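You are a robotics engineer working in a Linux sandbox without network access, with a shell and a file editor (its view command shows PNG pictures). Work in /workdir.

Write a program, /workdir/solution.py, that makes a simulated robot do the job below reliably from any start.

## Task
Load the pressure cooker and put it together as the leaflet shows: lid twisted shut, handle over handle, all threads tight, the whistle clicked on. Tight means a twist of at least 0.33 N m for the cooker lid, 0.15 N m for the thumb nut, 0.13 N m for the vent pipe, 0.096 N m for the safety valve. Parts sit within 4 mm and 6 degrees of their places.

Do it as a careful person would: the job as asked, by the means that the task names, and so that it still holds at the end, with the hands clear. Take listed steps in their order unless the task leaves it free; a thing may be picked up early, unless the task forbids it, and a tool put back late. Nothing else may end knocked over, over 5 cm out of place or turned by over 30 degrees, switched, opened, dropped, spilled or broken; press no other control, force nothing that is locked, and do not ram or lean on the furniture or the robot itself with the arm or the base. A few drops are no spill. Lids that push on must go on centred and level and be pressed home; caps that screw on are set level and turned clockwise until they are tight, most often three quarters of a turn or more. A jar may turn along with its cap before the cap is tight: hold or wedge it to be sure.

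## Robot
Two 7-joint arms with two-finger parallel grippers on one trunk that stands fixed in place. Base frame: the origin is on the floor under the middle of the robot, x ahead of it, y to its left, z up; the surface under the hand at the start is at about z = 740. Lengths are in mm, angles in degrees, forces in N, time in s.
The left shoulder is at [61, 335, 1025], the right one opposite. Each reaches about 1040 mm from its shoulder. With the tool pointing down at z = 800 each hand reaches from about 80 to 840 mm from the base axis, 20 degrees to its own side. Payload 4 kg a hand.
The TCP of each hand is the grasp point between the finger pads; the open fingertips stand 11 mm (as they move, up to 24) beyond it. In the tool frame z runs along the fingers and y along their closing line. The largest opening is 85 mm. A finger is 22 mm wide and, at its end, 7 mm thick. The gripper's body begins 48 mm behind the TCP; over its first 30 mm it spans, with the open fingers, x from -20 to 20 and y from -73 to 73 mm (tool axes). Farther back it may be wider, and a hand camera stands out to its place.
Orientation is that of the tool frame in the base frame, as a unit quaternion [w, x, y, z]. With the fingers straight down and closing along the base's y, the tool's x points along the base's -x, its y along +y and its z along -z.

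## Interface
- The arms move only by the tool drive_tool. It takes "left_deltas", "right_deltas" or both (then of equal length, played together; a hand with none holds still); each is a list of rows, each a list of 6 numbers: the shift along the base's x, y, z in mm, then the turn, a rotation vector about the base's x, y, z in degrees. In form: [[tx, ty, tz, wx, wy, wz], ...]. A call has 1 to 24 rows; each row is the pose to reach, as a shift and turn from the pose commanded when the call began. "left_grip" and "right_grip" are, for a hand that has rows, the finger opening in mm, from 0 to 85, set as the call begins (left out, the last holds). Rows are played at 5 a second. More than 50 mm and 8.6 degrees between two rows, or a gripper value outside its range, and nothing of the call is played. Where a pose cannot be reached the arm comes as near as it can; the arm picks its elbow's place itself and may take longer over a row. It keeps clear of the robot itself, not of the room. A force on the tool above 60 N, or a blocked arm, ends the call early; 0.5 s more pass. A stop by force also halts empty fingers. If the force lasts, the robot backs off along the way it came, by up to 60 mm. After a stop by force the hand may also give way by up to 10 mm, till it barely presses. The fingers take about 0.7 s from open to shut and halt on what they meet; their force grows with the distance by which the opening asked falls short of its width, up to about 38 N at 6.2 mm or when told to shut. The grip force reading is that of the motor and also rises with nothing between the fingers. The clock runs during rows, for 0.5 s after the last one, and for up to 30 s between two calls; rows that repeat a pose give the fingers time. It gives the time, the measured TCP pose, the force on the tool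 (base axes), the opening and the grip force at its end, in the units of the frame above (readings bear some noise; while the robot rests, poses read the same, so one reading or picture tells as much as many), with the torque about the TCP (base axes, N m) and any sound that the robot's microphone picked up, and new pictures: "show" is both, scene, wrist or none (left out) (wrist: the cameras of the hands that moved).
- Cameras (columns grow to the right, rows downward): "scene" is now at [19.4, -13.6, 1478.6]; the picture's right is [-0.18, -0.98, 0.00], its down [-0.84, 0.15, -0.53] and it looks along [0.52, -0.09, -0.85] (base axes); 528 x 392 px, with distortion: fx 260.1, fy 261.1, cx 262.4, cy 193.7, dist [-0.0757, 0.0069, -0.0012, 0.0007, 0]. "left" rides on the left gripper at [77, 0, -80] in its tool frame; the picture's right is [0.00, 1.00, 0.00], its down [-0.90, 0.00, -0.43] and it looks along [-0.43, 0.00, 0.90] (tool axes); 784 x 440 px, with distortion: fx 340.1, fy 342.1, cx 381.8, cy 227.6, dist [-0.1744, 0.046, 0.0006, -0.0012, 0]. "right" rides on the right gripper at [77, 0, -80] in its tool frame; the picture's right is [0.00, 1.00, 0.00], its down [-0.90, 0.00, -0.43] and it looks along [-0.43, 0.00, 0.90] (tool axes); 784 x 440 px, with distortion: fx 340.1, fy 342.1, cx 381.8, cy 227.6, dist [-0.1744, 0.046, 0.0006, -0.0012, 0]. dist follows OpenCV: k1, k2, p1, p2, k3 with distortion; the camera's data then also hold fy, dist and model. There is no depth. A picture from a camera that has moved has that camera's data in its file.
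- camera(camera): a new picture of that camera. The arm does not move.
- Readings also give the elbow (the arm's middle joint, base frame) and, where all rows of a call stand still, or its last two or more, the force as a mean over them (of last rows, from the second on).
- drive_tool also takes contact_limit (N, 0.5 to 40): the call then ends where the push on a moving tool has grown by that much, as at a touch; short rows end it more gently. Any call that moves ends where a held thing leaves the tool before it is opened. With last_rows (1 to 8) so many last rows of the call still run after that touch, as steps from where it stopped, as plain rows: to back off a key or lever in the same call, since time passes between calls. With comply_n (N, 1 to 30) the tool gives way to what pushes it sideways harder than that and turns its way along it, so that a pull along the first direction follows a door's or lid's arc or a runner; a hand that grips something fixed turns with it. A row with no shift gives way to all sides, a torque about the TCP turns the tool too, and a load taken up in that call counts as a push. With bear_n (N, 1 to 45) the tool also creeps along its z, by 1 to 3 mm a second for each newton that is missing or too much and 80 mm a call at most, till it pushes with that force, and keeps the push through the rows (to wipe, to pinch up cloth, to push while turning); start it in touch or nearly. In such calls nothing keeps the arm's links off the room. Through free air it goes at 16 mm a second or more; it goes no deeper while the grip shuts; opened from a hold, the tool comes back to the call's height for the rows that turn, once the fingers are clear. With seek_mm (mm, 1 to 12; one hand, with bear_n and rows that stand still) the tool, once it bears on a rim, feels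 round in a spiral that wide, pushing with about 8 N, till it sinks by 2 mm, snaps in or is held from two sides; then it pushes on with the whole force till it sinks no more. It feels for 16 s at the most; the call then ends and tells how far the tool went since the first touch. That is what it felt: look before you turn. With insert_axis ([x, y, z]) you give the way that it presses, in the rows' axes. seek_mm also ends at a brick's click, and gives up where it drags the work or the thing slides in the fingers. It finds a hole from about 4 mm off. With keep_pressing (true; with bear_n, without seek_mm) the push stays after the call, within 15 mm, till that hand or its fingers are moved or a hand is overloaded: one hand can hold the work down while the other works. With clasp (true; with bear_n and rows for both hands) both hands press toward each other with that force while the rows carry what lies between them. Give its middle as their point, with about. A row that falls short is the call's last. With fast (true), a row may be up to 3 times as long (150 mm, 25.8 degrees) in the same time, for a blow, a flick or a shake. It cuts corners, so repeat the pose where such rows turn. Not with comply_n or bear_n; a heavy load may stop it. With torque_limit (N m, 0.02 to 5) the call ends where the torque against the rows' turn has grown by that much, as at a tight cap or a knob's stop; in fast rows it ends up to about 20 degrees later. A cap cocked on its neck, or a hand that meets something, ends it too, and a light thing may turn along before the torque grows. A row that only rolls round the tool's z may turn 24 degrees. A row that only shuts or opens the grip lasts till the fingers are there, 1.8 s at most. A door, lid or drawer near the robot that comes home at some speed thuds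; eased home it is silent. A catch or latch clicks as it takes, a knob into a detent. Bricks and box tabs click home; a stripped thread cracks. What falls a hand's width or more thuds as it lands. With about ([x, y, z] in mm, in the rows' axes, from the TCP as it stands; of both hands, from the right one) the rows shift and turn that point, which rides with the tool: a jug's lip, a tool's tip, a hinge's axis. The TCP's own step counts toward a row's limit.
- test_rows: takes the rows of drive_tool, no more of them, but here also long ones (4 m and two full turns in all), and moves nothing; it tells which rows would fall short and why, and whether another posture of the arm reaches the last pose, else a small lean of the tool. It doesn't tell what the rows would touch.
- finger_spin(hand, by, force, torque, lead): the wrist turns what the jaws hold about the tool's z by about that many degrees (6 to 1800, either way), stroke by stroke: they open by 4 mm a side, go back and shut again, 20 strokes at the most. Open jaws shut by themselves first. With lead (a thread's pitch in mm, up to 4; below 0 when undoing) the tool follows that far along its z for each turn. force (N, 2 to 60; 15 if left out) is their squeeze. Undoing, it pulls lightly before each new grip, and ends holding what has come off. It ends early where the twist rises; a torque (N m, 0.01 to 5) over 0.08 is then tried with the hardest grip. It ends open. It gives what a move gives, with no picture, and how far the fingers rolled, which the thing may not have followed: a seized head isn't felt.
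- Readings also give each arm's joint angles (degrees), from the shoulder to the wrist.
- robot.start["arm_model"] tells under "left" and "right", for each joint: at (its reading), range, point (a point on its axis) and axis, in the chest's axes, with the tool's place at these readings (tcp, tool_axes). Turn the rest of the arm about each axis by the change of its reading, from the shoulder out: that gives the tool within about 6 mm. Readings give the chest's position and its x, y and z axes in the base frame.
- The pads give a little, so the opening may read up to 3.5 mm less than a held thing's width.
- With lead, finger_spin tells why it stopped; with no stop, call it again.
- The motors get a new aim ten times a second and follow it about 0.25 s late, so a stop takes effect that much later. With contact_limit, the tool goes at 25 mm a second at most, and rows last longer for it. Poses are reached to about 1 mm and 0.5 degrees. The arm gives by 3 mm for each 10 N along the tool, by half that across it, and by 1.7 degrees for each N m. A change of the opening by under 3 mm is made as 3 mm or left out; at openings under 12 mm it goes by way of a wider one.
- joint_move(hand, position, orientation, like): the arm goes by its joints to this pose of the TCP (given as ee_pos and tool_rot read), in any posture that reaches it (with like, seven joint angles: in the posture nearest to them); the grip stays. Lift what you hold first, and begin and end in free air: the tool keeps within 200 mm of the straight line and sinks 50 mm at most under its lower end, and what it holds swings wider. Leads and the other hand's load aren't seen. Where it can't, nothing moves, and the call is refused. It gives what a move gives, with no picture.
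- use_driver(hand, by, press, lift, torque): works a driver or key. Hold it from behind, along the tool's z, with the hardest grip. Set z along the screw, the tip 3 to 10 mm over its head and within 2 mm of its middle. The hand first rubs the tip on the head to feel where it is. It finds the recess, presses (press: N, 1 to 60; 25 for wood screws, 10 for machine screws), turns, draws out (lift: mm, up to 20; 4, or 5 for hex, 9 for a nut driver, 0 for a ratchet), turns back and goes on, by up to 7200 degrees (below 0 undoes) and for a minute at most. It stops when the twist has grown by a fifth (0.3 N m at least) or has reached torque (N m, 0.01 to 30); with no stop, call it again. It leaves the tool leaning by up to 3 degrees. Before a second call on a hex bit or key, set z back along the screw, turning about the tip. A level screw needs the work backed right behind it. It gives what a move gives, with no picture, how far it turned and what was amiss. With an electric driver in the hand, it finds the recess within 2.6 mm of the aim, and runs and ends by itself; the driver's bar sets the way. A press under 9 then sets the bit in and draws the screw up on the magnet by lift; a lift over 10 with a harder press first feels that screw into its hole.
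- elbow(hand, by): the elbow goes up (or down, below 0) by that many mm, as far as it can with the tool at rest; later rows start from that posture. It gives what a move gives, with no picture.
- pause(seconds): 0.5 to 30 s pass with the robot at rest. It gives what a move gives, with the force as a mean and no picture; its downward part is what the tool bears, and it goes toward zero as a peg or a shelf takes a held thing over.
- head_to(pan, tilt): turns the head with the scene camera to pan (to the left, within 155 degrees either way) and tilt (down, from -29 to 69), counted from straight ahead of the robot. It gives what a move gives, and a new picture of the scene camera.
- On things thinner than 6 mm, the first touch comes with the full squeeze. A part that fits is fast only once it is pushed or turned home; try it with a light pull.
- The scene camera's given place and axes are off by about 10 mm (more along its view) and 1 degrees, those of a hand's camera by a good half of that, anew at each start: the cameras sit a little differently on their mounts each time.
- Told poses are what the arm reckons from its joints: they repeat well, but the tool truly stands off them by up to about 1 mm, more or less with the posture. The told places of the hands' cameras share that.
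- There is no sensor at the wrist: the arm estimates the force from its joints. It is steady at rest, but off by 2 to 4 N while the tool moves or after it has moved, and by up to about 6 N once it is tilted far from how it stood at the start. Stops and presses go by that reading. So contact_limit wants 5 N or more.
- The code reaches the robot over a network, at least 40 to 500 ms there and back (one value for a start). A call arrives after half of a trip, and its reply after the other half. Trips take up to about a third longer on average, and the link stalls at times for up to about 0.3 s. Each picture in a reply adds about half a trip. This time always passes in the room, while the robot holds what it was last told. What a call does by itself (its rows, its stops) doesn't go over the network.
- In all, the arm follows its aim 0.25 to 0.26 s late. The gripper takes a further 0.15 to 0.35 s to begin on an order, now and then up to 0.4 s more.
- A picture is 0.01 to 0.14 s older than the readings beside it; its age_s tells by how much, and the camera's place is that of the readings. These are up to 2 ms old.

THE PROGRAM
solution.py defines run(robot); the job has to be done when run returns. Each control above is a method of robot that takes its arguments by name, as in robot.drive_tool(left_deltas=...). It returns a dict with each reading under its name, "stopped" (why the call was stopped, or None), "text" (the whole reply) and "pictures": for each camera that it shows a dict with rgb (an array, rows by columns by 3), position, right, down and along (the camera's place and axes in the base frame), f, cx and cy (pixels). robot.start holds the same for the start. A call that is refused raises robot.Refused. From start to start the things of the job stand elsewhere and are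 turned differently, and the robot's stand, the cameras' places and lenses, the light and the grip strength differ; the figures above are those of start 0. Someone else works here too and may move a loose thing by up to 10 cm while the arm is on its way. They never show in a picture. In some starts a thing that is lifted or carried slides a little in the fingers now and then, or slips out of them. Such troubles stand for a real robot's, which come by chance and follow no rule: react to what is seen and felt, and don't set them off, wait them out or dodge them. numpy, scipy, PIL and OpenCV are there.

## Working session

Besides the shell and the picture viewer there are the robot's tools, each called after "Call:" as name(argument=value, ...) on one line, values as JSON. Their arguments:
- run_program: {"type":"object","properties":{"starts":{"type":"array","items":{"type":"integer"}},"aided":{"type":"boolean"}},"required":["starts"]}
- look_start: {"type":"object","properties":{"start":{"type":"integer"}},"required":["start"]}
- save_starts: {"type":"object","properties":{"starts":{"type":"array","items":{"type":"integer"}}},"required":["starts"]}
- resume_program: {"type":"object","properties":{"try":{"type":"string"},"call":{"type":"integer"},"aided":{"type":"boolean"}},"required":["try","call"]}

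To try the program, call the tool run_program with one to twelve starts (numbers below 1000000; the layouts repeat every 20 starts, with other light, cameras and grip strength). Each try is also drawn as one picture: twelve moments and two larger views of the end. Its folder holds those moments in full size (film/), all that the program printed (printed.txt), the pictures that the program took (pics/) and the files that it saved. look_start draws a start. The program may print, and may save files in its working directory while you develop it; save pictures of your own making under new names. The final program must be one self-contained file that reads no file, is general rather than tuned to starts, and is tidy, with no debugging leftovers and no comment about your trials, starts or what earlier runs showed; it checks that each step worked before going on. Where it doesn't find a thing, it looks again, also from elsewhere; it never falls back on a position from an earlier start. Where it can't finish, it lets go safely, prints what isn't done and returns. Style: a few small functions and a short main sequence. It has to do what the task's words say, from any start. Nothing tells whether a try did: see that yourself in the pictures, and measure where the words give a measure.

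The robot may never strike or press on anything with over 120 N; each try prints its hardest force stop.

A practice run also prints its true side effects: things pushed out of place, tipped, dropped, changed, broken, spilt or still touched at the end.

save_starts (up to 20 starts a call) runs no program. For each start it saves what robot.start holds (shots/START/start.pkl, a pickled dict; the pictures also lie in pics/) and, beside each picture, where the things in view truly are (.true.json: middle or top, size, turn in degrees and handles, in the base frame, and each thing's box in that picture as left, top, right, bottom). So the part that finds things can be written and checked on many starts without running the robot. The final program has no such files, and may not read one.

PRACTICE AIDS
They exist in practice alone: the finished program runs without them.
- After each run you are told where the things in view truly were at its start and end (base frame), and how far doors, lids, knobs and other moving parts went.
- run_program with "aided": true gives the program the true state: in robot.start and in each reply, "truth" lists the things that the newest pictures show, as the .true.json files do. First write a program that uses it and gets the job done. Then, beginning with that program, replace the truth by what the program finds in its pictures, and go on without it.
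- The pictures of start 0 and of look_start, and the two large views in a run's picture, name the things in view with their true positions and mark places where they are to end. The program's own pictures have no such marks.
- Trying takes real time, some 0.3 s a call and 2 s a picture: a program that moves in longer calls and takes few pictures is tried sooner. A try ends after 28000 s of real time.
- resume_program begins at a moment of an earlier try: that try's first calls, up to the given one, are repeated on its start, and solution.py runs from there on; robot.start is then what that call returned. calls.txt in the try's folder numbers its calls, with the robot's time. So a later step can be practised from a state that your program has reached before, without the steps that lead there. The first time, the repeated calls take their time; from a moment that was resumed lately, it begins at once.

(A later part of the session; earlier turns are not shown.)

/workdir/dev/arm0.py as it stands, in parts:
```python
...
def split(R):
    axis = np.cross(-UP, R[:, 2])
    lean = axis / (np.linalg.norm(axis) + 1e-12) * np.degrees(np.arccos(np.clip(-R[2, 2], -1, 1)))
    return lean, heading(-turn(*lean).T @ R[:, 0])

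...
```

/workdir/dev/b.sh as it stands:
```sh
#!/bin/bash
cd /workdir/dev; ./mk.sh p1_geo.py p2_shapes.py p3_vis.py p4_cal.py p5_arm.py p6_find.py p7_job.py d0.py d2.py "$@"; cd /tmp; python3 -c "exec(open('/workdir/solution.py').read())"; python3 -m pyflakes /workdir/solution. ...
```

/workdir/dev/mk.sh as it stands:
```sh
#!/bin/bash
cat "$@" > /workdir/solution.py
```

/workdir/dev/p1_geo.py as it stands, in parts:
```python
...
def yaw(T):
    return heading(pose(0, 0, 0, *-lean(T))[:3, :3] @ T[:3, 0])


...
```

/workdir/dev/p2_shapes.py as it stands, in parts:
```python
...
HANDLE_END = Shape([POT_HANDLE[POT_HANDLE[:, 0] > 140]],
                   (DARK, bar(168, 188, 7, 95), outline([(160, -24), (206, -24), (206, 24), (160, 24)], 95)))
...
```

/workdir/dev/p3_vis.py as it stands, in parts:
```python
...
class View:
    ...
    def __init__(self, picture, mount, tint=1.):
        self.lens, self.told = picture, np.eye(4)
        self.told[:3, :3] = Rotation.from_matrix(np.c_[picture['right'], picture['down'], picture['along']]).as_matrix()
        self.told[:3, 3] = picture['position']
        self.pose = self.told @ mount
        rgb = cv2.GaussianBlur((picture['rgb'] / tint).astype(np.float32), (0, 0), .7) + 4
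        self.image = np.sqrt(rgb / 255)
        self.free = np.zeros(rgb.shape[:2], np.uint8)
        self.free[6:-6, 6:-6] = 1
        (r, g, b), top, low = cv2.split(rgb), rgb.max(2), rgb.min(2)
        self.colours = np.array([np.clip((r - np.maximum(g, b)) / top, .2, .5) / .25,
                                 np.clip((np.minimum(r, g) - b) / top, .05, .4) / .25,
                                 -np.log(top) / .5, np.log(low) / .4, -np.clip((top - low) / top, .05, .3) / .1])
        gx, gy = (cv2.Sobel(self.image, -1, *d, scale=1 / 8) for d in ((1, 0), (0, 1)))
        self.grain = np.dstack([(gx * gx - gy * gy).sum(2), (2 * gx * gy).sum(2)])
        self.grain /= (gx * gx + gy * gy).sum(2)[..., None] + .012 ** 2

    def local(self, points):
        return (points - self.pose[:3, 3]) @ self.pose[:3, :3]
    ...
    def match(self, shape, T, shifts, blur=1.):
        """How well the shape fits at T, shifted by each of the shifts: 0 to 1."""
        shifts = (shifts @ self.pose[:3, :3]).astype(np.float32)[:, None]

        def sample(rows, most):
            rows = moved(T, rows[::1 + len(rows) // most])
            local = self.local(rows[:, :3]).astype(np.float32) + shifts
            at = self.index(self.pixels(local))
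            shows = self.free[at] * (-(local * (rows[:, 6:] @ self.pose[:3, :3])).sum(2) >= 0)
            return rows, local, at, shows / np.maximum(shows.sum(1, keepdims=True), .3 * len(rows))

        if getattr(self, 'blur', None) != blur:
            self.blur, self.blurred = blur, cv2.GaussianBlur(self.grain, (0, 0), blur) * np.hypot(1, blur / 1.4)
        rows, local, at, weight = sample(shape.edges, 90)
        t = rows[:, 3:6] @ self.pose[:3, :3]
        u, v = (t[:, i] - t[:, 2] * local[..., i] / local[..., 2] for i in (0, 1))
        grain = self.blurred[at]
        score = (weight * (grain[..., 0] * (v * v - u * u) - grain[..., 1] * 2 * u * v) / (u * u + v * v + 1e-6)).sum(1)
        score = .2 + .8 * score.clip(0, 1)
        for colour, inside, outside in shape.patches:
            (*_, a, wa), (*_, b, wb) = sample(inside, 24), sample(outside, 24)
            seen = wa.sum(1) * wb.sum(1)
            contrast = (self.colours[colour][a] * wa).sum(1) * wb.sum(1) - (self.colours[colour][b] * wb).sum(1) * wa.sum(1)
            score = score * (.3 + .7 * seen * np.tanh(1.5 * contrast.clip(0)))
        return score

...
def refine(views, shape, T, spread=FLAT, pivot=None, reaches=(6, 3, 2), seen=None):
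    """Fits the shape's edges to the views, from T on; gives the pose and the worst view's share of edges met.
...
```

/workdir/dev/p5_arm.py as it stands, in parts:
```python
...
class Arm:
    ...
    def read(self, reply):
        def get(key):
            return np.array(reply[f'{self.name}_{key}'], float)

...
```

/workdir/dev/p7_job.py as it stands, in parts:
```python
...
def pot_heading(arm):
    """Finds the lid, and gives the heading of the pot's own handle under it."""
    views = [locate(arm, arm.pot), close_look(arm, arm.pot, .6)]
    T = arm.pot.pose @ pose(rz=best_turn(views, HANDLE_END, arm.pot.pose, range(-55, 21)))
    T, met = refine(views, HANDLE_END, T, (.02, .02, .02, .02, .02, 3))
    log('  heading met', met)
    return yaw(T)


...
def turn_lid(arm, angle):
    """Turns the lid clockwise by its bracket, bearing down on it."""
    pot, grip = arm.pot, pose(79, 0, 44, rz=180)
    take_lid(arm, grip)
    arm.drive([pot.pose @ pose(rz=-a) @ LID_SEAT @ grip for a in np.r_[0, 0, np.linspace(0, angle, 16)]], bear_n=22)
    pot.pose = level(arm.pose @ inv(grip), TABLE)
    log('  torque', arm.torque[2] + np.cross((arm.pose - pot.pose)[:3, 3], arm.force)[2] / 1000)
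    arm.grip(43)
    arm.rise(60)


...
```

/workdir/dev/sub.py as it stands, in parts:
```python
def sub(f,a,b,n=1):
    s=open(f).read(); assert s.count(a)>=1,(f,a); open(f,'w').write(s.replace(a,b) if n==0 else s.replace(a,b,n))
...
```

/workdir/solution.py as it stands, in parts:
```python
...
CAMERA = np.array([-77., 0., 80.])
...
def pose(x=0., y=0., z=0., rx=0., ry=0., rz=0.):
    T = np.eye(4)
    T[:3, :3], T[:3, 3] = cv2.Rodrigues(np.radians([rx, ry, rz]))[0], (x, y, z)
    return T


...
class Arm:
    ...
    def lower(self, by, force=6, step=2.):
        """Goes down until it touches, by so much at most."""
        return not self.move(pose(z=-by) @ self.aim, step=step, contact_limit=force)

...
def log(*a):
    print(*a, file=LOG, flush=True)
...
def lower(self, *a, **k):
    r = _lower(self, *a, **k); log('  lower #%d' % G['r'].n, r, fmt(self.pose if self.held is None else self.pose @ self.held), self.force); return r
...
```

```bash
cd /workdir/dev && cat p5_arm.py p6_find.py; cat d0.py d2.py dig.sh
```

```text
# ---------------------------------------------------------------- moving

def clash(hand, opening, points):
    """How deep the hand reaches into things that stand up to these points; below zero, it is clear of them."""
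    x, y, z = apply(inv(hand), points).T
    boxes = (-11, 11, opening / 2 + 8, -FINGERTIP), (-19, 19, opening / 2 + 27, 15), (-40, 40, 75, 45), (-100, 65, 45, 75)
    return max(np.min([x - x0, x1 - x, half - abs(y), z - low], 0).max() for x0, x1, half, low in boxes)


class Arm:
    def __init__(self, robot, name, pot, things):
        self.robot, self.name, self.pot, self.things = robot, name, pot, things
        self.side = 1 if name == 'left' else -1
        self.shoulder = np.array([61., 335. * self.side, 1025.])
        self.mount, self.tint, self.heard = np.eye(4), 1., ''
        self.other = self.tray = self.free = self.part = self.held = None
        self.read(robot.start)

    def read(self, reply):
        def get(key):
            return np.array(reply[f'{self.name}_{key}'], float)

        self.pose = pose(*get('ee_pos'))
        self.pose[:3, :3] = Rotation.from_quat(np.roll(get('tool_rot'), -1)).as_matrix() @ FLIP
        self.aim, self.width, self.joints = self.pose, float(get('gripper_width')), get('joint angles')
        self.force, self.torque = get('contact_force'), get('torque')
        self.heard += ' '.join(line for line in reply['text'].split('\n') if line.startswith('heard'))
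        return reply

    def bearing(self, T):
        return heading(T[:3, 3] - self.shoulder)

    def easy_yaw(self, T):
        """The yaw at T that puts the wrist in the middle of its range."""
        return self.bearing(T) + 180

    def overreach(self, T):
        return norm(apply(T, [0, 0, WRIST]) - self.shoulder) - REACH

    def within_reach(self, T):
        back = pose(rz=self.bearing(T))[:3, 0] * -3
        for _ in range(100):
            if self.overreach(T) < -4:
                break
            T = pose(*back) @ T
        return T

    def drive(self, path, grip=None, **options):
        """Plays one row for each pose; tells whether they were played to their end."""
        aim = self.aim
        options[self.name + '_deltas'] = [[*(T - aim)[:3, 3].tolist(), *rotvec(T[:3, :3] @ aim[:3, :3].T).tolist()] for T in path]
        if grip is not None:
            options[self.name + '_grip'] = float(grip)
        reply = self.read(self.robot.drive_tool(**options))
        whole = not reply['stopped'] and 'short by' not in reply['text']
        if whole and norm((path[-1] - self.pose)[:3, 3]) < 4:
            self.aim = path[-1]
        if self.part and (self.width < self.part.width - 3 or 'left the tool' in reply['text']):
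            part, self.part = self.part, None
            if part.shape in ON_POT and apart(self.pose @ self.held, self.pot.pose) < 90:
                part.pose = level(self.pose @ self.held, TABLE + ON_POT[part.shape])
            raise Trouble(f'the {part.name} slipped from the fingers')
        return whole

    def move(self, *goals, step=45., swing=8., rest=0, **options):
        """Goes in straight lines through the goals, turning the way that the wrist allows."""
        path, start, roll = [], self.aim, self.joints[6]
        for goal in goals:
            spin = wrap(yaw(goal) - yaw(start))
            roll -= self.side * (spin - wrap(self.bearing(goal) - self.bearing(start)))
            if abs(roll) > 190:
                spin, roll = spin + 360 * self.side * np.sign(roll), wrap(roll)
            way, tilt = (goal - start)[:3, 3], lean(goal) - lean(start)
            rows = int(np.ceil(max(1, norm(way) / step, np.hypot(spin, norm(tilt)) / swing)))
            path += [pose(*start[:3, 3] + t * way, *lean(start) + t * tilt) @ pose(rz=yaw(start) + t * spin)
                     for t in np.arange(1, rows + 1) / rows]
            start = goal
        path += [start] * rest
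        return all(self.drive(path[i:i + 24], **options) for i in range(0, len(path), 24))

    def go(self, *goals, **options):
        if not self.move(*goals, **options):
            raise Trouble(f'the {self.name} arm did not get where it was sent')

    def fouls(self, T, opening=85, margin=8):
        """Whether the hand would come too near the pot at T."""
        return self.pot.pose is not None and clash(T, opening, apply(self.pot.pose, self.pot.shape.edges[:, :3])) > -margin

    def travel(self, goal, **options):
        """Goes up, across and down; over everything if the way is long or leads past the pot."""
        def raised(T):
            return self.within_reach(pose(z=max(0, height - T[2, 3])) @ T)

        height, way = min(TRAVEL, max(self.aim[2, 3], goal[2, 3])), apart(self.aim, goal)
        if way > 150 or (way > 20 and not self.part and any(self.fouls(level(T, height), margin=25) for T in (self.aim, goal))):
            height = TRAVEL
        stops = [raised(T) for T in (self.aim, goal) if T[2, 3] < height - 1]
        self.go(*stops, goal, step=30 if self.part else 45, rest=1, **options)

    def settle(self, goal):
        """Goes to the goal and takes out what the arm falls short by."""
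        self.travel(goal)
        for _ in range(2):
            if norm((goal - self.pose)[:3, 3]) > .25:
                self.go(pose(*(goal - self.pose)[:3, 3]) @ self.aim)

    def rise(self, by, **options):
        return self.move(self.within_reach(pose(z=by) @ self.aim), step=25, **options)

    def lower(self, by, force=6, step=2.):
        """Goes down until it touches, by so much at most."""
        return not self.move(pose(z=-by) @ self.aim, step=step, contact_limit=force)

    def grip(self, opening):
        if opening:
            self.part = None
        self.move(self.aim, grip=opening)
        return self.width

    def park(self):
        """Goes out of the way, and back to an easy posture."""
        goal = pose(400, 400 * self.side, 1080, rz=120 * self.side)
        if apart(self.aim, goal) < 3 and abs((self.aim - goal)[2, 3]) < 3:
            return
        if self.aim[2, 3] < TRAVEL:
            self.move(self.within_reach(level(self.aim, TRAVEL)), step=25)
        if self.joints[6] < 0 or abs(self.joints[2]) > 45 or not self.move(goal):
            turn = np.roll(Rotation.from_matrix(goal[:3, :3] @ FLIP).as_quat(), 1)
            with suppress(self.robot.Refused):
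                self.read(self.robot.joint_move(hand=self.name, position=goal[:3, 3].tolist(), orientation=turn.tolist(),
                                                like=[-10, 12, 0, 85, 0, 85, 50]))
            self.move(goal)

    def vantage(self, target, distance, facing=None, aside=0., pitch=0.):
        """A pose from which the camera has the target well in view."""
        facing = self.easy_yaw(target) if facing is None else facing
        out = pose(rz=self.bearing(target))[:3, 1]
        sight = np.array([.3, aside, -.95])
        for away in range(0, 41, 4):
            T = pose(*target[:3, 3], *-away * out) @ pose(rz=facing) @ pose(ry=-pitch) @ pose(*-distance * sight / norm(sight) - CAMERA)
            if self.overreach(T) < -8:
                break
        return self.within_reach(T)

    def look(self, place=None, **options):
        """Takes a picture, from place if one is given, and measures anew how a held part lies in the hand."""
        if place is not None:
            self.travel(place, **options)
        view = View(self.robot.camera(camera=self.name)['pictures'][self.name], self.mount, self.tint)
        view.hide_fingers(self.pose, self.width)
        if self.part:
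            self.held = refit(view, self.part.shape.in_hand, self.pose, self.held)
            view.hide_shape(self.part.shape, self.pose @ self.held, 5)
        return view


# ---------------------------------------------------------------- finding and picking

class Part:
    """A thing of the job: its look, its grips (hand poses in its own frame) and where it was last seen.

    home is where it was first picked; looks holds the ways in which it may lie now; mistaken holds places
    where something else was taken for it.
    """

    def __init__(self, name, shape, opening, width, grips, floor=TRAY):
        self.name, self.shape, self.opening, self.width, self.grips, self.floor = name, shape, opening, width, grips, floor
        self.upright, self.pose, self.home, self.looks, self.tried, self.mistaken = shape, None, None, [], [], []


def around(step, y, z, first=0):
    return [pose(rz=a) @ pose(0, y, z) for a in range(first, first + 360, step)]


def others(arm, part):
    return [thing for thing in (arm.pot, *arm.things) if thing is not part and thing.pose is not None]


def spot(arm, view, part, near, radius):
    """The part's pose within radius of near, if the view shows it there; notes how it lies."""
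    for other in others(arm, part):
        if near[2, 3] < TRAY + 11:
            view.hide_shape(other.shape, other.pose)
    fits = []
    for shape in part.looks or [part.shape]:
        T, score = view.search(shape, level(near, facing=0), radius)
        score *= 1.3 if len(shape.tips) == 1 else 1
        for turn in (0, -2.5, 2.5) if shape.period == 360 else (0,):
            if score > .45:
                found, met = refine([view], shape, T @ pose(rz=turn))
                fits.append((score + .3 * met, shape, found))
    if fits:
        _, part.shape, T = max(fits, key=lambda fit: fit[0])
        return T


def survey(arm, parts):
    """Looks over the arm's side of the table until all of the parts have been seen."""
    middle = arm.pot.pose if arm.pot.pose is not None else pose(500)
    for x, y, z, facing in ((0, 190, 1120, 90), (0, 400, 1050, 90), (60, 230, 1080, 180), (-40, 0, 1100, 90), (-120, 300, 1080, 180)):
        if all(part.pose is not None for part in parts):
            break
        place = pose(middle[0, 3] + x, middle[1, 3] + y * arm.side, z, rz=facing * arm.side)
        view = arm.look(arm.within_reach(place), grip=85)
        for part in parts:
            if part.pose is None:
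                for T in part.mistaken:
                    view.hide_shape(part.shape, T)
                part.pose = spot(arm, view, part, level(place, part.floor) @ pose(60), 340)


def find_tray(arm, parts):
    """Finds the parts on the arm's side, and the tray on which most of them lie."""
    survey(arm, parts)
    seen = [part.pose[:2, 3] for part in parts if part.pose is not None]
    if not seen:
        raise Failure('the tray is not to be seen')
    near = pose(*np.mean(seen, 0), TABLE)
    view = arm.look(arm.within_reach(level(near, 1120, 90 * arm.side) @ pose(-110)))
    T = max((view.search(TRAY_RIM, near @ pose(rz=a), 110) for a in range(-90, 90, 2)), key=lambda fit: fit[1])[0]
    arm.tray = refine([view], TRAY_RIM, T)[0]


def ground(arm, T):
    """The height of the tray or the table under T."""
    trays = [tray for tray in (arm.tray, arm.other.tray) if tray is not None]
    return TRAY if any((abs(inv(tray) @ T)[:2, 3] < TRAY_RIM.edges[:, :2].max(0)).all() for tray in trays) else TABLE


def side_on(arm, T):
    """The yaw, from T's, that has the camera at T's side and is the easier on the wrist."""
    return 90 * np.sign(wrap(arm.easy_yaw(T) - yaw(T)))


def close_look(arm, part, aside=-.3):
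    top, facing = part.pose @ pose(z=part.shape.top), None
    if part.shape.size > 100:
        top, facing, aside = top @ pose(25), yaw(top) + side_on(arm, top), aside / 3
    places = [arm.vantage(top, more + 170 + min(1.5 * part.shape.size, 80), facing, aside) for more in (0, 50, 100, 150)]
    return arm.look(next((place for place in places if not arm.fouls(place)), places[-1]), grip=85)


def locate(arm, part):
    """Finds the part where it was last seen, or near there, or anywhere; gives the view that shows it."""
    for attempt in range(6):
        survey(arm, [part])
        if part.pose is None:
            break
        last, view = part.pose, close_look(arm, part, .3 if attempt % 2 else -.3)
        T = spot(arm, view, part, last, 50 if part.shape in ON_POT and last[2, 3] > TRAY + 50 else 15)
        if T is not None and part is not arm.pot and part.shape.size > 20 and view.met(part.shape, T) < .6:
            T = refine([view], part.shape, T, part.shape.loose, reaches=(16, 8, 4, 2))[0]
        if T is not None and view.met(part.shape, T) > .5:
            part.pose = T
            return view
        part.pose = spot(arm, view, part, level(last, part.floor), 140)
        if attempt > 1:
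            part.pose = None
            part.mistaken.append(last)
    part.mistaken.clear()
    raise Elsewhere(f'the {part.name} is not to be seen')


def spare_grips(part, grips):
    """Ways to take a small part when something stands in the way of its usual grips."""
    if part.shape is WASHER:
        return around(15, 0, 22)
    if part.upright not in FALLEN:
        return []
    sides = grips if len(part.shape.tips) == 1 else around(10, 0, grips[0][2, 3])
    return [pose(z=6.5) @ grip for grip in grips] + [grip @ pose(x) for grip in sides for x in (-6, 6)]


def choose_grip(arm, part):
    """The grip that is easy on the wrist, clear of other things and has not failed yet."""
    def cost(grip):
        hand = level(part.pose @ grip)
        return (abs(wrap(yaw(hand) - arm.easy_yaw(hand))) + 30 * max(0, clash(hand, part.opening, points) + 8)
                + 20 * max(0, arm.overreach(hand)) + sum(150 for facing in part.tried if abs(wrap(yaw(hand) - facing, 180)) < 25))

    points = np.vstack([apply(arm.tray, TRAY_RIM.edges[:, :3]),
                        *(apply(thing.pose, thing.shape.edges[:, :3]) for thing in others(arm, part))])
    grips = around(180, 0, 26.3) if len(part.shape.tips) == 1 else part.grips
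    usual, spare = min(grips, key=cost), min(spare_grips(part, grips) or grips, key=cost)
    return usual if cost(usual) < cost(spare) + (220 if part.shape is WASHER else 50) else spare


def measure(arm, views, part):
    """Fixes the part's pose from two views; a level part is taken to stand on the nearest known surface."""
    seen = [part.pose, views[1].search(part.shape, part.pose, 10)[0]]
    T, met = refine(views, part.shape, part.pose, part.shape.loose, reaches=(6, 6, 3, 2), seen=seen)
    floor = part.floor if part.floor > TRAY and T[2, 3] > TRAY + 4 else ground(arm, T)
    if norm(lean(T)) < 2.5 and abs(T[2, 3] - floor) < 3:
        T, met = refine(views, part.shape, level(T, floor))
    if met < .4:
        raise Trouble(f'the {part.name} is not where it was')
    part.pose, part.home = T, T if part.home is None else part.home


def drag_clear(arm, handle, hand):
    """Draws the handle sideways off the tray's rim, under the shut fingertips."""
    inward = np.sign((inv(handle.pose) @ arm.tray)[1, 3]) * handle.pose[:3, 1]
    way = inward if ground(arm, handle.pose) == TRAY else -inward
    arm.travel(level(hand, handle.pose[2, 3] + HANDLE.top + FINGERTIP + 10), grip=0)
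    arm.lower(18, force=5)
    arm.drive([pose(*d * way[:2]) @ arm.aim for d in np.r_[0, 0, 0, 0, 4:25:4]], bear_n=8)


def pick(arm, part):
    view = locate(arm, part)
    if part.shape is WASHER:
        part.pose = level(part.pose, facing=wrap(yaw(arm.tray), 90))
    grip = choose_grip(arm, part)
    if arm.overreach(level(part.pose @ grip)) > 0:
        raise Elsewhere(f'the {part.name} is out of reach')
    if part.looks and arm.fouls(level(part.pose @ grip), part.opening, -5):
        raise Trouble(f'the {part.name} lies too near the pot')
    above = level(part.pose @ grip, part.pose[2, 3] + part.shape.top + 55 + min(part.shape.size / 2, 50))
    measure(arm, [view, arm.look(arm.within_reach(above), grip=part.opening)], part)
    goal = level(part.pose @ grip)
    goal[2, 3] = max(goal[2, 3], ground(arm, goal) + FINGERTIP - 1.5)
    if part.shape is HANDLE and clash(goal, part.opening, apply(arm.tray, TRAY_RIM.edges[:, :3])) > 0:
        drag_clear(arm, part, goal)
        raise Trouble("the handle lay against the tray's rim")
    arm.settle(arm.within_reach(pose(z=part.shape.top + 4 + FINGERTIP - grip[2, 3]) @ goal))
    if not arm.move(pose(*(goal - arm.pose)[:3, 3]) @ arm.aim, step=4, contact_limit=6):
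        short = (arm.pose - goal)[2, 3]
        if short > (6 if part.upright in FALLEN else 4):
            part.tried.append(yaw(goal))
            raise Trouble(f'the fingers met something at the {part.name}')
        arm.rise(2.5 if part.upright in FALLEN else 1)
    if abs(arm.grip(0) - part.width) > 3:
        part.tried.append(yaw(goal))
        arm.grip(part.opening)
        raise Trouble(f'the {part.name} was not gripped')
    arm.part, arm.held = part, inv(level(goal, arm.pose[2, 3])) @ part.pose


def put_down(arm, place):
    """Sets what the hand holds down at this place."""
    part, goal = arm.part, place @ inv(arm.held)
    arm.travel(arm.within_reach(pose(z=30) @ goal))
    arm.move(pose(z=-12) @ goal, step=3, contact_limit=5)
    part.pose = place
    arm.grip(part.opening)
    arm.rise(60)


def quarter_turn(arm, waist):
    """Turns the part at the free place so that its x side comes up, taking it with the hand laid far over."""
    low, pivot = arm.free @ pose(-1.5, ry=66) @ pose(-11, 0, FINGERTIP), arm.free @ pose(z=waist)
    arm.travel(pose(z=45) @ low, grip=44)
    arm.settle(pose(z=6) @ low)
    arm.lower(10, step=1.5)
    arm.rise(1)
    arm.grip(0)
    turned = pivot @ pose(ry=-88) @ inv(pivot) @ arm.pose
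    arm.go(pose(z=30) @ arm.aim, pose(z=30) @ turned, step=15)
    arm.go(pose(z=16 - waist) @ turned, step=5)
    arm.lower(12, step=1.5)
    arm.grip(38)
    arm.rise(45)


def fetch(arm, part):
    """Picks and lifts the part; one that has fallen over or is held by a spare grip is first stood on the free place."""
    for _ in range(3):
        pick(arm, part)
        arm.rise(40)
        if part.upright not in FALLEN or (not part.shape.tips and abs(arm.held @ part.grips[0])[:3, 3].max() < 3):
            return
        put_down(arm, arm.free @ pose(rz=yaw(arm.held) - wrap(yaw(arm.held), part.shape.period or 1)))
        for waist in part.shape.tips:
            quarter_turn(arm, waist)
    raise Trouble(f'the {part.name} does not stand up')

import pickle
np.set_printoptions(precision=1, suppress=True, linewidth=200)
STD = ('clock', 'left_', 'right_', 'chest', 'head', 'left joints', 'right joints', 'taken', 'fingers rolled', 'strokes')
LOG = open('dev.txt', 'w')
def log(*a):
    print(*a, file=LOG, flush=True)
class Spy:
    def __init__(s, robot):
        s._r, s.start, s.Refused, s.n, s.truth, s.clock = robot, robot.start, robot.Refused, 0, [], 0
        s.log = open('log.txt', 'w')
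    def __getattr__(s, name):
        def f(**kw):
            try: r = getattr(s._r, name)(**kw)
            except s.Refused as e:
                log('  REFUSED', name, e); raise
            s.n += 1; s.clock = r.get('clock', s.clock)
            if r.get('pictures'): s.truth = r.get('truth') or []
            s.log.write(f'#{s.n} {name} { {k: (np.round(v[-1], 1).tolist(), len(v)) if "deltas" in k else v for k, v in kw.items()} }\n{r["text"]}\n'); s.log.flush()
            extra = [l for l in r['text'].split('\n') if l and not l.startswith(STD) and not ('changed by as much' in l and 'hand on' not in l)]
            if extra and not ("contact" in extra[0] or "push" in extra[0] or name == "finger_spin"): log(f'  #{s.n} {name}:', ' | '.join(extra).replace('the commanded pose now lies on the row\'s line, as far along as the tool got', '').replace('the commanded pose is now the measured one', '')[:200])
            return r
        return f
def tpose(t):
    n = t['name']; z = t['foot_top_z'][0]
    if t['tilt'] and n not in ('pressure cooker', 'cooker lid'): z = t['centre'][2] - t['size'][2] / 2 + .5
    return pose(*t['centre'][:2], z, rz=t['yaw'] + 90) @ pose({'pressure cooker': -53.5, 'cooker lid': -18, 'lid handle': -12}.get(n, 0))
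def fmt(T):
    return '[%.1f %.1f %.1f] y%.1f t%.1f' % (*T[:3, 3], yaw(T), norm(lean(T)))
def versus(robot, name, T, period=0):
    ts = [t for t in robot.truth if t['name'] == name]
    if not ts: return fmt(T)
    t = min(ts, key=lambda t: norm((tpose(t) - T)[:3, 3])); P = tpose(t)
    return fmt(T) + ' err %s' % (T - P)[:3, 3] + (' %.1f' % wrap(yaw(T) - yaw(P), period) if period else '') + (' tt%d' % t['tilt'] if t['tilt'] else '')
_look = Arm.look
def look(self, place=None, **options):
    before = self.held
    view = _look(self, place, **options)
    view.n = self.robot.n
    lens = {k: v for k, v in view.lens.items() if k != 'rgb'}
    part = self.part and self.part.name
    pickle.dump(dict(lens=lens, png=cv2.imencode('.png', view.lens['rgb'])[1], hand=self.pose, width=self.width, mount=self.mount, tint=self.tint, arm=self.name,
                     part=part, before=before, held=self.held, truth=self.robot.truth), open('v%04d.pkl' % view.n, 'wb'))
    if part: log(f'  #{view.n} held', fmt(self.held), '|', versus(self.robot, part, self.pose @ self.held, self.part.shape.period))
    return view
Arm.look = look

TN = {'pot': 'pressure cooker', 'trivet': 'ring trivet', 'cover': 'pan cover', 'lid': 'cooker lid', 'handle': 'lid handle', 'washer': 'fibre washer', 'whistle': 'whistle weight'}
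_versus = versus
def versus(robot, name, T, period=0): return _versus(robot, TN.get(name, name), T, period)
G = {}
def wrapf(name, after):
    f = globals()[name]
    def g(*a, **k):
        try: r = f(*a, **k)
        except Trouble as e:
            log(f'  !{name} #{G["r"].n}:', e); raise
        after(r, *a, **k); return r
    globals()[name] = g
def vs(part):
    if part.pose is None: return None
    if part.shape in (SHUT_POT, HANDLED_POT): return versus(G['r'], 'lid', part.pose @ LID_SEAT, 360)
    return versus(G['r'], part.name, part.pose, part.shape.period)
def mets(views, part): return ' '.join('%.2f' % v.met(part.shape, part.pose) for v in views)
wrapf('measure', lambda r, arm, views, part: log('  measure', [v.n for v in views], vs(part), 'met', mets(views, part)))
wrapf('track', lambda r, views, base: log('  track', [v.n for v in views], vs(base), 'met', mets(views, base)))
wrapf('locate', lambda r, arm, part: part is arm.pot and log('  locate', r.n, vs(part), 'met', mets([r], part)))
wrapf('inspect', lambda r, arm, part, seat, *a: log('  inspect', fmt(inv(seat) @ r), '|', versus(G['r'], part.name, arm.pot.pose @ r, part.shape.period)))
wrapf('get_bearings', lambda r, arm: log('cal', arm.name, arm.mount[:3, 3], rotvec(arm.mount[:3, :3]).round(2).tolist(), vs(arm.pot)))
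wrapf('pick', lambda r, arm, part: log('  picked #%d' % G['r'].n, 'w', arm.width, 'held', fmt(arm.held), 'yaw %.0f j7 %.0f' % (yaw(arm.pose), arm.joints[6])))
_fit = fit
def fit(arm, part, *a):
    log(f'== {part.name} #{G["r"].n} t{G["r"].clock:.0f}'); _fit(arm, part, *a)
_spot = spot
def spot(arm, view, part, near, radius):
    T = _spot(arm, view, part, near, radius)
    if T is None or 20 < radius < 300: log('  spot', view.n, part.name, radius, None if T is None else versus(G['r'], part.name, T))
    return T
_lower = Arm.lower
def lower(self, *a, **k):
    r = _lower(self, *a, **k); log('  lower #%d' % G['r'].n, r, fmt(self.pose if self.held is None else self.pose @ self.held), self.force); return r
Arm.lower = lower
_run = run
def run(robot):
    G['r'] = Spy(robot); _run(G['r']); log('clock', G['r'].clock)
def lie(part): return ('up', 'side', 'upended')[len(part.shape.tips)]
def tilt_of(part):
    ts = [t for t in G['r'].truth if t['name'] == TN.get(part.name, part.name)]
    t = ts and min(ts, key=lambda t: norm(np.array(t['centre'][:2]) - part.pose[:2, 3]))
    return t and (t['tilt'], t['centre'])
wrapf('locate', lambda r, arm, part: part.looks and log('  lies', r.n, part.name, lie(part), fmt(part.pose), tilt_of(part)))
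wrapf('quarter_turn', lambda r, arm, waist: log('  quarter', waist, arm.joints))
#!/bin/bash
cd /workdir/runs; for d in $1_*; do echo "$d $(awk '/^==/{printf "|%s ", substr($2,1,3)} /^  torque/{printf "T%.2f ", $2} /^shut/{printf "pot%.1f rel%.1f ", $3-$2, $4-$3} /^  slip/{for(i=1;i<=NF;i++) if($i=="gap") printf "%s ", $(i+1)} /screwed/{printf "[%s%s] ", substr($2,1,1), $4} /heard: /{s=$0; sub(/.*heard: /,"",s); split(s,w," "); printf "<%s> ", w[1]} /^  !/{printf "! "} /^  press/{v=$NF; if (v=="]") v=$(NF-1); p=v+0} END{printf "P%.0f", p}' $d/dev.txt | sed -E 's/\|(tri|dal|ric|cov|gas) (\|(tri|dal|ric|cov|gas) )*\|/|/g')"; done
```

```bash
cd /workdir; ls runs | tail -20; cat runs/058_*/dev.txt | head -80; cat runs/058_*/printed.txt | head
```

```text
050_start216
050_start217
050_start221
050_start222
050_start230
050_start238
056_start216
056_start245
056_start250
056_start253
056_start264
056_start268
056_start273
056_start281
056_start286
056_start301
056_start317
056_start333
057_start268
058_start281
== lid #0 t0
  spot 6 lid 50 [522.9 -6.7 857.0] y43.9 t0.0 err [ 0.9 -0.2 -1. ]
  measure [6, 8] [522.7 -6.7 857.2] y44.2 t0.2 err [ 0.6 -0.2 -0.8] 0.2 met 0.91 0.93
  picked #13 w 28.8 held [0.1 -0.1 -51.8] y135.0 t0.2 yaw -91 j7 -123
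  locate 21 [510.6 -0.3 740.0] y-2.1 t0.0 err [-0.9  2.8  0. ] -1.1 met 0.73
  measure [23, 25] [648.9 359.2 744.0] y-93.2 t0.0 err [ 1.  -0.7 -0. ] -0.2 met 0.93 0.92
  picked #30 w 28.8 held [-0.0 -0.0 -52.1] y135.0 t0.0 yaw 132 j7 37
  #34 held [2.2 0.4 -58.1] y135.0 t3.0 | [510.0 -4.2 876.9] y43.9 t3.3 err [-0.1 -1.6  8.9] -0.1 tt3
  handle check [3.  0.3 0. ] 0.9411764705882353
  lower #38 True [508.0 -0.8 857.9] y43.9 t1.0 [-2.6  1.4 -5. ]
  locate 42 [508.7 -1.7 856.7] y43.3 t0.0 err [ 0.7 -0.2 -1.3] -0.7 met 0.89
  heading met 1.0
  torque 0.5946652039122824
  locate 52 [512.7 3.0 856.7] y-7.1 t0.0 err [ 0.6 -0.2 -0.3] -0.1 met 0.91
  heading met 0.7941176470588235
shut -1.3006217646602996 -6.518902966262958 -7.140305537265437 [('pressure cooker', -97.0), ('cooker lid', -97.0), ('cooker pans tray', -91.0)]
== handle #54 t513
  measure [56, 58] [628.3 189.3 752.0] y-2.8 t0.0 err [ 0.3 -0.4 -0. ] 0.2 met 0.98 1.00
  picked #63 w 28.0 held [12.0 -0.0 -25.9] y180.0 t0.0 yaw 177 j7 -19
  #66 held [12.0 0.3 -26.3] y180.0 t0.4 | [529.3 -54.6 956.9] y-6.8 t0.3 err [ 0.2 -0.  -0.1] 0.2
  track [66] [512.4 3.1 856.7] y-7.0 t0.0 err [ 0.3 -0.1 -0.3] -0.0 met 0.84
  #68 held [12.0 0.1 -26.0] y179.9 t0.2 | [616.4 -9.2 916.2] y-6.8 t0.4 err [ 0.3 -0.7  0.2] 0.2
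  lower #72 True [615.8 -9.8 887.7] y-6.8 t0.3 [-0.2  0.5  1.8]
  slip (0, 0) gap -0.2 [-0.2  0.5  1.8] [-0.3  0.2 -0.2]
  track [76] [512.6 3.3 856.7] y-7.3 t0.0 err [ 0.5  0.1 -0.3] -0.3 met 0.90
  inspect [0.5 -0.3 -0.0] y0.6 t0.0 | [616.3 -10.3 887.8] y-6.7 t0.0 err [ 1.2 -0.7 -0.2] 0.3
slipped
```

```bash
cd /workdir; ls -la runs/057_start268 runs/058_start281 | head -60; cat runs/057_*/dev.txt | head -50; tail -5 runs/05[78]_*/printed.txt
```

```text
runs/057_start268:
total 13604
drwxr-xr-x   4 agent agent    4096 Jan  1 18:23 .
drwxr-xr-x 193 agent agent    4096 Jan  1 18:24 ..
-rw-r--r--   1 agent agent    6485 Jan  1  1970 calls.txt
-rw-r--r--   1 agent agent    3822 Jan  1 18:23 dev.txt
drwxr-xr-x   2 agent agent    4096 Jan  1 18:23 film
-rw-r--r--   1 agent agent 1312249 Jan  1  1970 film.png
-rw-r--r--   1 agent agent   92347 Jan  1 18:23 log.txt
drwxr-xr-x   2 agent agent    4096 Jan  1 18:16 pics
-rw-r--r--   1 agent agent       8 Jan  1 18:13 printed.txt
-rw-r--r--   1 agent agent   68638 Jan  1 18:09 solution.py
-rw-r--r--   1 agent agent  543271 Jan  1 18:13 v0005.pkl
-rw-r--r--   1 agent agent  507454 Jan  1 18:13 v0007.pkl
-rw-r--r--   1 agent agent  516634 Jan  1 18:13 v0009.pkl
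-rw-r--r--   1 agent agent  510332 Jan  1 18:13 v0011.pkl
-rw-r--r--   1 agent agent  529869 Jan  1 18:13 v0019.pkl
-rw-r--r--   1 agent agent  523959 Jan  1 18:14 v0026.pkl
-rw-r--r--   1 agent agent  526111 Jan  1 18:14 v0028.pkl
-rw-r--r--   1 agent agent  539579 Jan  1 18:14 v0036.pkl
-rw-r--r--   1 agent agent  548884 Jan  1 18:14 v0038.pkl
-rw-r--r--   1 agent agent  506288 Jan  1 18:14 v0040.pkl
-rw-r--r--   1 agent agent  490808 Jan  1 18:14 v0042.pkl
-rw-r--r--   1 agent agent  484674 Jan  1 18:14 v0044.pkl
-rw-r--r--   1 agent agent  512919 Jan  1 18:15 v0052.pkl
-rw-r--r--   1 agent agent  499650 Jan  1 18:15 v0054.pkl
-rw-r--r--   1 agent agent  536307 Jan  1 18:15 v0062.pkl
-rw-r--r--   1 agent agent  491175 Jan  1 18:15 v0064.pkl
-rw-r--r--   1 agent agent  484558 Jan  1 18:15 v0066.pkl
-rw-r--r--   1 agent agent  528942 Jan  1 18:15 v0075.pkl
-rw-r--r--   1 agent agent  522987 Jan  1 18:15 v0077.pkl
-rw-r--r--   1 agent agent  539126 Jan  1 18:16 v0090.pkl
-rw-r--r--   1 agent agent  485691 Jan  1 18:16 v0092.pkl
-rw-r--r--   1 agent agent  498295 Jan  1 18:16 v0094.pkl
-rw-r--r--   1 agent agent  524081 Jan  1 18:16 v0103.pkl
-rw-r--r--   1 agent agent  523796 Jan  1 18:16 v0105.pkl

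runs/058_start281:
total 8736
drwxr-xr-x   4 agent agent    4096 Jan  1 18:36 .
drwxr-xr-x 193 agent agent    4096 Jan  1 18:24 ..
-rw-r--r--   1 agent agent    6172 Jan  1  1970 calls.txt
-rw-r--r--   1 agent agent    1804 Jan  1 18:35 dev.txt
drwxr-xr-x   2 agent agent    4096 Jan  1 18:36 film
-rw-r--r--   1 agent agent 1313576 Jan  1  1970 film.png
-rw-r--r--   1 agent agent   57409 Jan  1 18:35 log.txt
drwxr-xr-x   2 agent agent    4096 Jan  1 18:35 pics
-rw-r--r--   1 agent agent       8 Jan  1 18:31 printed.txt
-rw-r--r--   1 agent agent   68638 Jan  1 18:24 solution.py
-rw-r--r--   1 agent agent  498097 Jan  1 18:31 v0006.pkl
-rw-r--r--   1 agent agent  511116 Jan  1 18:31 v0008.pkl
-rw-r--r--   1 agent agent  510669 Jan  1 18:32 v0021.pkl
-rw-r--r--   1 agent agent  489630 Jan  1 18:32 v0023.pkl
-rw-r--r--   1 agent agent  496001 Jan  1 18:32 v0025.pkl
-rw-r--r--   1 agent agent  497787 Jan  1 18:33 v0034.pkl
-rw-r--r--   1 agent agent  494698 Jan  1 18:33 v0042.pkl
-rw-r--r--   1 agent agent  494211 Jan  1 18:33 v0044.pkl
-rw-r--r--   1 agent agent  504042 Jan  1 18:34 v0052.pkl
-rw-r--r--   1 agent agent  515684 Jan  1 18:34 v0054.pkl
-rw-r--r--   1 agent agent  491315 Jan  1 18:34 v0056.pkl
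== lid #0 t0
  locate 5 [530.1 19.8 740.0] y-15.0 t0.0 err [-1.2 -0.1 -0. ] -0.0 met 0.68
  spot 7 lid 15 None
  spot 7 lid 140 [534.1 295.3 744.0] y-57.6 t0.0 err [-2.1 -0.8  5. ] tt6
  measure [9, 11] [532.6 295.1 752.4] y-57.0 t5.6 err [-3.6 -1.  13.4] -0.0 tt6 met 0.95 0.95
  picked #16 w 29.1 held [4.8 1.6 -52.2] y135.0 t5.6 yaw 168 j7 1
  #19 held [6.1 1.2 -51.8] y135.7 t5.7 | [529.5 18.9 884.4] y31.1 t0.3 err [-0.1 -0.9  0.4] 0.1
  handle check [ 1.5 -0.7  0. ] 0.9705882352941176
  lower #22 True [530.4 19.3 857.4] y30.6 t0.4 [-0.5 -1.1 -3.2]
  locate 26 [530.6 19.5 856.7] y30.4 t0.0 err [ 0.2 -0.5 -1.3] 0.4 met 0.95
  heading met 0.6470588235294118
  torque 0.7729740860307479
  locate 36 [534.8 21.6 856.7] y-19.6 t0.0 err [-0.3 -0.6 -0.3] 0.4 met 0.94
  heading met 0.8235294117647058
shut -14.93205498443261 -20.297031877899418 -19.634527070532997 [('pressure cooker', -110.0), ('cooker lid', -110.0), ('cooker pans tray', -91.0)]
== handle #38 t341
  spot 40 handle 15 None
  spot 40 handle 140 [570.7 182.1 752.0] y-6.4 t0.0 err [-0.4 -0.2 -0. ]
  measure [42, 44] [570.8 181.8 752.0] y-6.3 t0.0 err [-0.2 -0.5  0. ] -0.3 met 0.99 0.95
  picked #49 w 27.9 held [12.0 0.0 -25.9] y180.0 t0.0 yaw 174 j7 -17
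  #52 held [12.0 0.5 -32.2] y-180.0 t0.6 | [538.0 -38.3 951.1] y-19.4 t0.8 err [-0.7 -0.2  0.1] -0.4
  track [52] [534.5 21.7 856.7] y-19.6 t0.0 err [-0.5 -0.5 -0.3] 0.4 met 0.89
  #54 held [12.1 0.0 -32.3] y179.9 t0.4 | [632.4 -13.6 916.9] y-19.4 t0.4 err [-0.2 -0.5 -0.1] -0.4
  lower #58 False [632.9 -13.5 887.9] y-19.4 t0.3 [0.  0.3 0.7]
  slip (0, 0) gap 0.1 [0.  0.3 0.7] [-0.5  0.3  0.1]
  track [62] [534.9 21.3 856.7] y-19.5 t0.0 err [-0.2 -0.8 -0.3] 0.5 met 0.90
  inspect [0.9 -0.2 -0.0] y0.3 t0.0 | [633.8 -13.9 887.8] y-19.3 t0.0 err [ 0.1 -0.8 -0.2] -0.3
== washer #62 t379
  measure [64, 66] [402.5 441.1 752.0] y0.0 t0.0 err [-0.5 -0.9  0. ] met 1.00 0.91
  picked #71 w 24.8 held [0.0 0.0 -18.7] y90.0 t0.0 yaw -90 j7 -52
  #75 held [-0.4 -0.2 -18.7] y90.0 t0.0 | [515.2 65.5 928.9] y160.7 t0.2 err [-0.8 -0.5 -0.1]
  track [75] [535.0 21.6 856.7] y-19.7 t0.0 err [-0.1 -0.6 -0.3] 0.3 met 0.84
  #77 held [-0.2 -0.4 -18.7] y90.1 t0.0 | [515.5 67.1 903.4] y160.9 t0.2 err [-0.5  0.1 -0.6]
  track [75, 77] [535.0 21.6 856.7] y-19.8 t0.0 err [-0.1 -0.5 -0.3] 0.2 met 0.84 0.86
  lower #81 True [510.3 68.3 898.7] y160.9 t0.2 [0.6 2.1 0.8]
  slip (0, 4.5) gap 13.5 [0.6 2.1 0.8] [-0.3  4.7 13.5]
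  lower #86 True [515.1 67.1 888.9] y160.4 t0.2 [-0.2  2.  -0.3]
  slip (0, 0) gap 3.7 [-0.2  2.  -0.3] [ 0.1 -0.2  3.7]
  track [90] [534.9 21.4 856.7] y-19.6 t0.0 err [-0.1 -0.7 -0.3] 0.4 met 0.90
  inspect [0.5 -0.1 -0.0] y-0.0 t0.0 | [515.1 66.5 885.2] y-19.6 t0.0 err [ 0.1 -0.5 -0.8]
== safety valve #90 t419
  measure [92, 94] [449.0 324.0 744.0] y27.6 t0.0 err [-1. -0.  0.] 0.6 met 1.00 1.00
  picked #99 w 20.1 held [0.0 -0.0 -26.5] y-180.0 t0.0 yaw -152 j7 -20
  #103 held [-0.1 -0.1 -26.5] y179.9 t0.0 | [514.6 66.4 928.3] y-109.7 t0.3 err [-0.4 -0.6 -0.7] 0.3
  track [103] [534.8 21.6 856.7] y-19.7 t0.0 err [-0.3 -0.6 -0.3] 0.3 met 0.83
  #105 held [-0.2 -0.1 -26.5] y179.6 t0.0 | [514.8 66.9 902.9] y-110.5 t0.3 err [-0.2 -1.1 -0.1] -0.5
  track [103, 105] [534.7 21.6 856.6] y-19.7 t0.0 err [-0.4 -0.6 -0.4] 0.3 met 0.83 0.87
  lower #109 True [510.5 67.9 898.7] y-110.5 t0.3 [-1.   1.4 -0.9]
  slip (0, 4.5) gap 10.6 [-1.   1.4 -0.9] [-0.3  4.1 10.6]
  lower #114 True [514.4 66.9 892.7] y-110.0 t0.2 [-1.6  0.4 -0.4]tail: option used in invalid context -- 5
```

```bash
cd /workdir/dev && cat > final.py <<'EOF'
import re
src = ''.join(open(f).read() for f in 'p1_geo.py p2_shapes.py p3_vis.py p4_cal.py p5_arm.py p6_find.py p7_job.py'.split())
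src = ''.join(l for l in src.splitlines(True) if not l.lstrip().startswith('log('))
old = """    T, met = refine(views, HANDLE_END, T, (.02, .02, .02, .02, .02, 3))
    return yaw(T)
"""
if old in src:
    src = src.replace(old, "    return yaw(refine(views, HANDLE_END, T, (.02, .02, .02, .02, .02, 3))[0])\n")
src = re.sub(r'\n{4,}', '\n\n\n', src)
src = re.sub(r'([^\n])\n\n(# -----)', r'\1\n\n\n\2', src)
open('/workdir/solution.py', 'w').write(src.rstrip('\n') + '\n')
EOF
python3 final.py; cd /tmp; python3 -c "exec(open('/workdir/solution.py').read()); print('ok', run)"; python3 -m pyflakes /workdir/solution.py; wc /workdir/solution.py; grep -nE "\blog\(|fmt\(|truth|open\(|pickle" /workdir/solution.py; awk '{ if (length($0) > 132) print FILENAME": "FNR": "length($0) }' /workdir/solution.py
```

```text
ok <function run at 0x7f9f53b03880>
 1207  7513 56504 /workdir/solution.py
226:                                 -np.log(top) / .5, np.log(low) / .4, -np.clip((top - low) / top, .05, .3) / .1])
/workdir/solution.py: 576: 136
/workdir/solution.py: 636: 134
python3.13: No module named pyflakes
```

```bash
cd /workdir/dev && cat > lint.py <<'EOF'
import ast, builtins, symtable, re
src = open('/workdir/solution.py').read()
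tree = ast.parse(src)
g = {}
exec(src, g)
def walk(t):
    for s in t.get_symbols():
        n = s.get_name()
        if t.get_type() != 'module' and str(t.get_type()).lower().find('module') < 0:
            if s.is_global() and n not in g and not hasattr(builtins, n): print('undefined', n, 'in', t.get_name())
    for c in t.get_children(): walk(c)
walk(symtable.symtable(src, 's', 'exec'))
for n in g:
    if not n.startswith('__') and len(re.findall(r'\b%s\b' % n, src)) < 2: print('unused global', n)
for f in ast.walk(tree):
    if isinstance(f, ast.FunctionDef):
        names = [n for n in ast.walk(f) if isinstance(n, ast.Name)]
        st = {n.id for n in names if isinstance(n.ctx, ast.Store)} | {a.arg for a in f.args.args}
        ld = {n.id for n in names if isinstance(n.ctx, ast.Load)}
        if st - ld - {'_'}: print('unused in', f.name, st - ld - {'_'})
        if len(re.findall(r'\b%s\b' % f.name, src)) < 2: print('unused fn', f.name)
attrs = {}
for n in ast.walk(tree):
    if isinstance(n, ast.Attribute): attrs.setdefault(n.attr, set()).add(type(n.ctx).__name__)
print('stored only:', [a for a, c in attrs.items() if c == {'Store'}])
EOF
python3 lint.py; sed -n '576p;636p' ../solution.py
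```

```text
unused in misses {'weight'}
stored only: ['torque', 'blur']
            T = pose(*target[:3, 3], *-away * out) @ pose(rz=facing) @ pose(ry=-pitch) @ pose(*-distance * sight / norm(sight) - CAMERA)
    for x, y, z, facing in ((0, 190, 1120, 90), (0, 400, 1050, 90), (60, 230, 1080, 180), (-40, 0, 1100, 90), (-120, 300, 1080, 180)):
```

```bash
cd /workdir/dev && cat sub.py && cat > z11.py <<'EOF'
from sub import sub
sub('p5_arm.py', """        self.force, self.torque = get('contact_force'), get('torque')
""", """        self.force = get('contact_force')
""")
sub('p7_job.py', """    log('  torque', arm.torque[2] + np.cross((arm.pose - pot.pose)[:3, 3], arm.force)[2] / 1000)
""", """    log('  torque', arm.robot.last[arm.name + '_torque'][2] + np.cross((arm.pose - pot.pose)[:3, 3], arm.force)[2] / 1000)
""")
sub('d0.py', "s.n += 1; ", "s.n += 1; s.last = r; ")
sub('p3_vis.py', "if getattr(self, 'blur', None) != blur:", "if self.blur != blur:")
sub('p3_vis.py', """        self.grain /= (gx * gx + gy * gy).sum(2)[..., None] + .012 ** 2
""", """        self.grain /= (gx * gx + gy * gy).sum(2)[..., None] + .012 ** 2
        self.blur, self.blurred = 0, self.grain
""")
sub('p5_arm.py', """        sight = np.array([.3, aside, -.95])
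""", """        sight = np.array([.3, aside, -.95])
        back = pose(rz=facing) @ pose(ry=-pitch) @ pose(*-distance * sight / norm(sight) - CAMERA)
""")
sub('p5_arm.py', """*-away * out) @ pose(rz=facing) @ pose(ry=-pitch) @ pose(*-distance * sight / norm(sight) - CAMERA)""", """*-away * out) @ back""")
sub('p6_find.py', """def survey(arm, parts):
""", """OVERVIEWS = (0, 190, 1120, 90), (0, 400, 1050, 90), (60, 230, 1080, 180), (-40, 0, 1100, 90), (-120, 300, 1080, 180)


def survey(arm, parts):
""")
sub('p6_find.py', "in ((0, 190, 1120, 90), (0, 400, 1050, 90), (60, 230, 1080, 180), (-40, 0, 1100, 90), (-120, 300, 1080, 180)):", "in OVERVIEWS:")
sub('p7_job.py', """    T, met = refine(views, HANDLE_END, T, (.02, .02, .02, .02, .02, 3))
    log('  heading met', met)
    return yaw(T)
""", """    return yaw(refine(views, HANDLE_END, T, (.02, .02, .02, .02, .02, 3))[0])
""")
EOF
mkdir -p bak058 && cp p[1-7]_*.py d0.py d2.py bak058/ && PYTHONPATH=. python3 z11.py && python3 final.py && python3 lint.py; wc ../solution.py
```

```text
def sub(f,a,b,n=1):
    s=open(f).read(); assert s.count(a)>=1,(f,a); open(f,'w').write(s.replace(a,b) if n==0 else s.replace(a,b,n))
def between(f,a,b,new):
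    s=open(f).read(); i=s.index(a); j=s.index(b,i) if b else len(s); open(f,'w').write(s[:i]+new+s[j:])
unused in misses {'weight'}
stored only: []
 1212  7520 56548 ../solution.py
```

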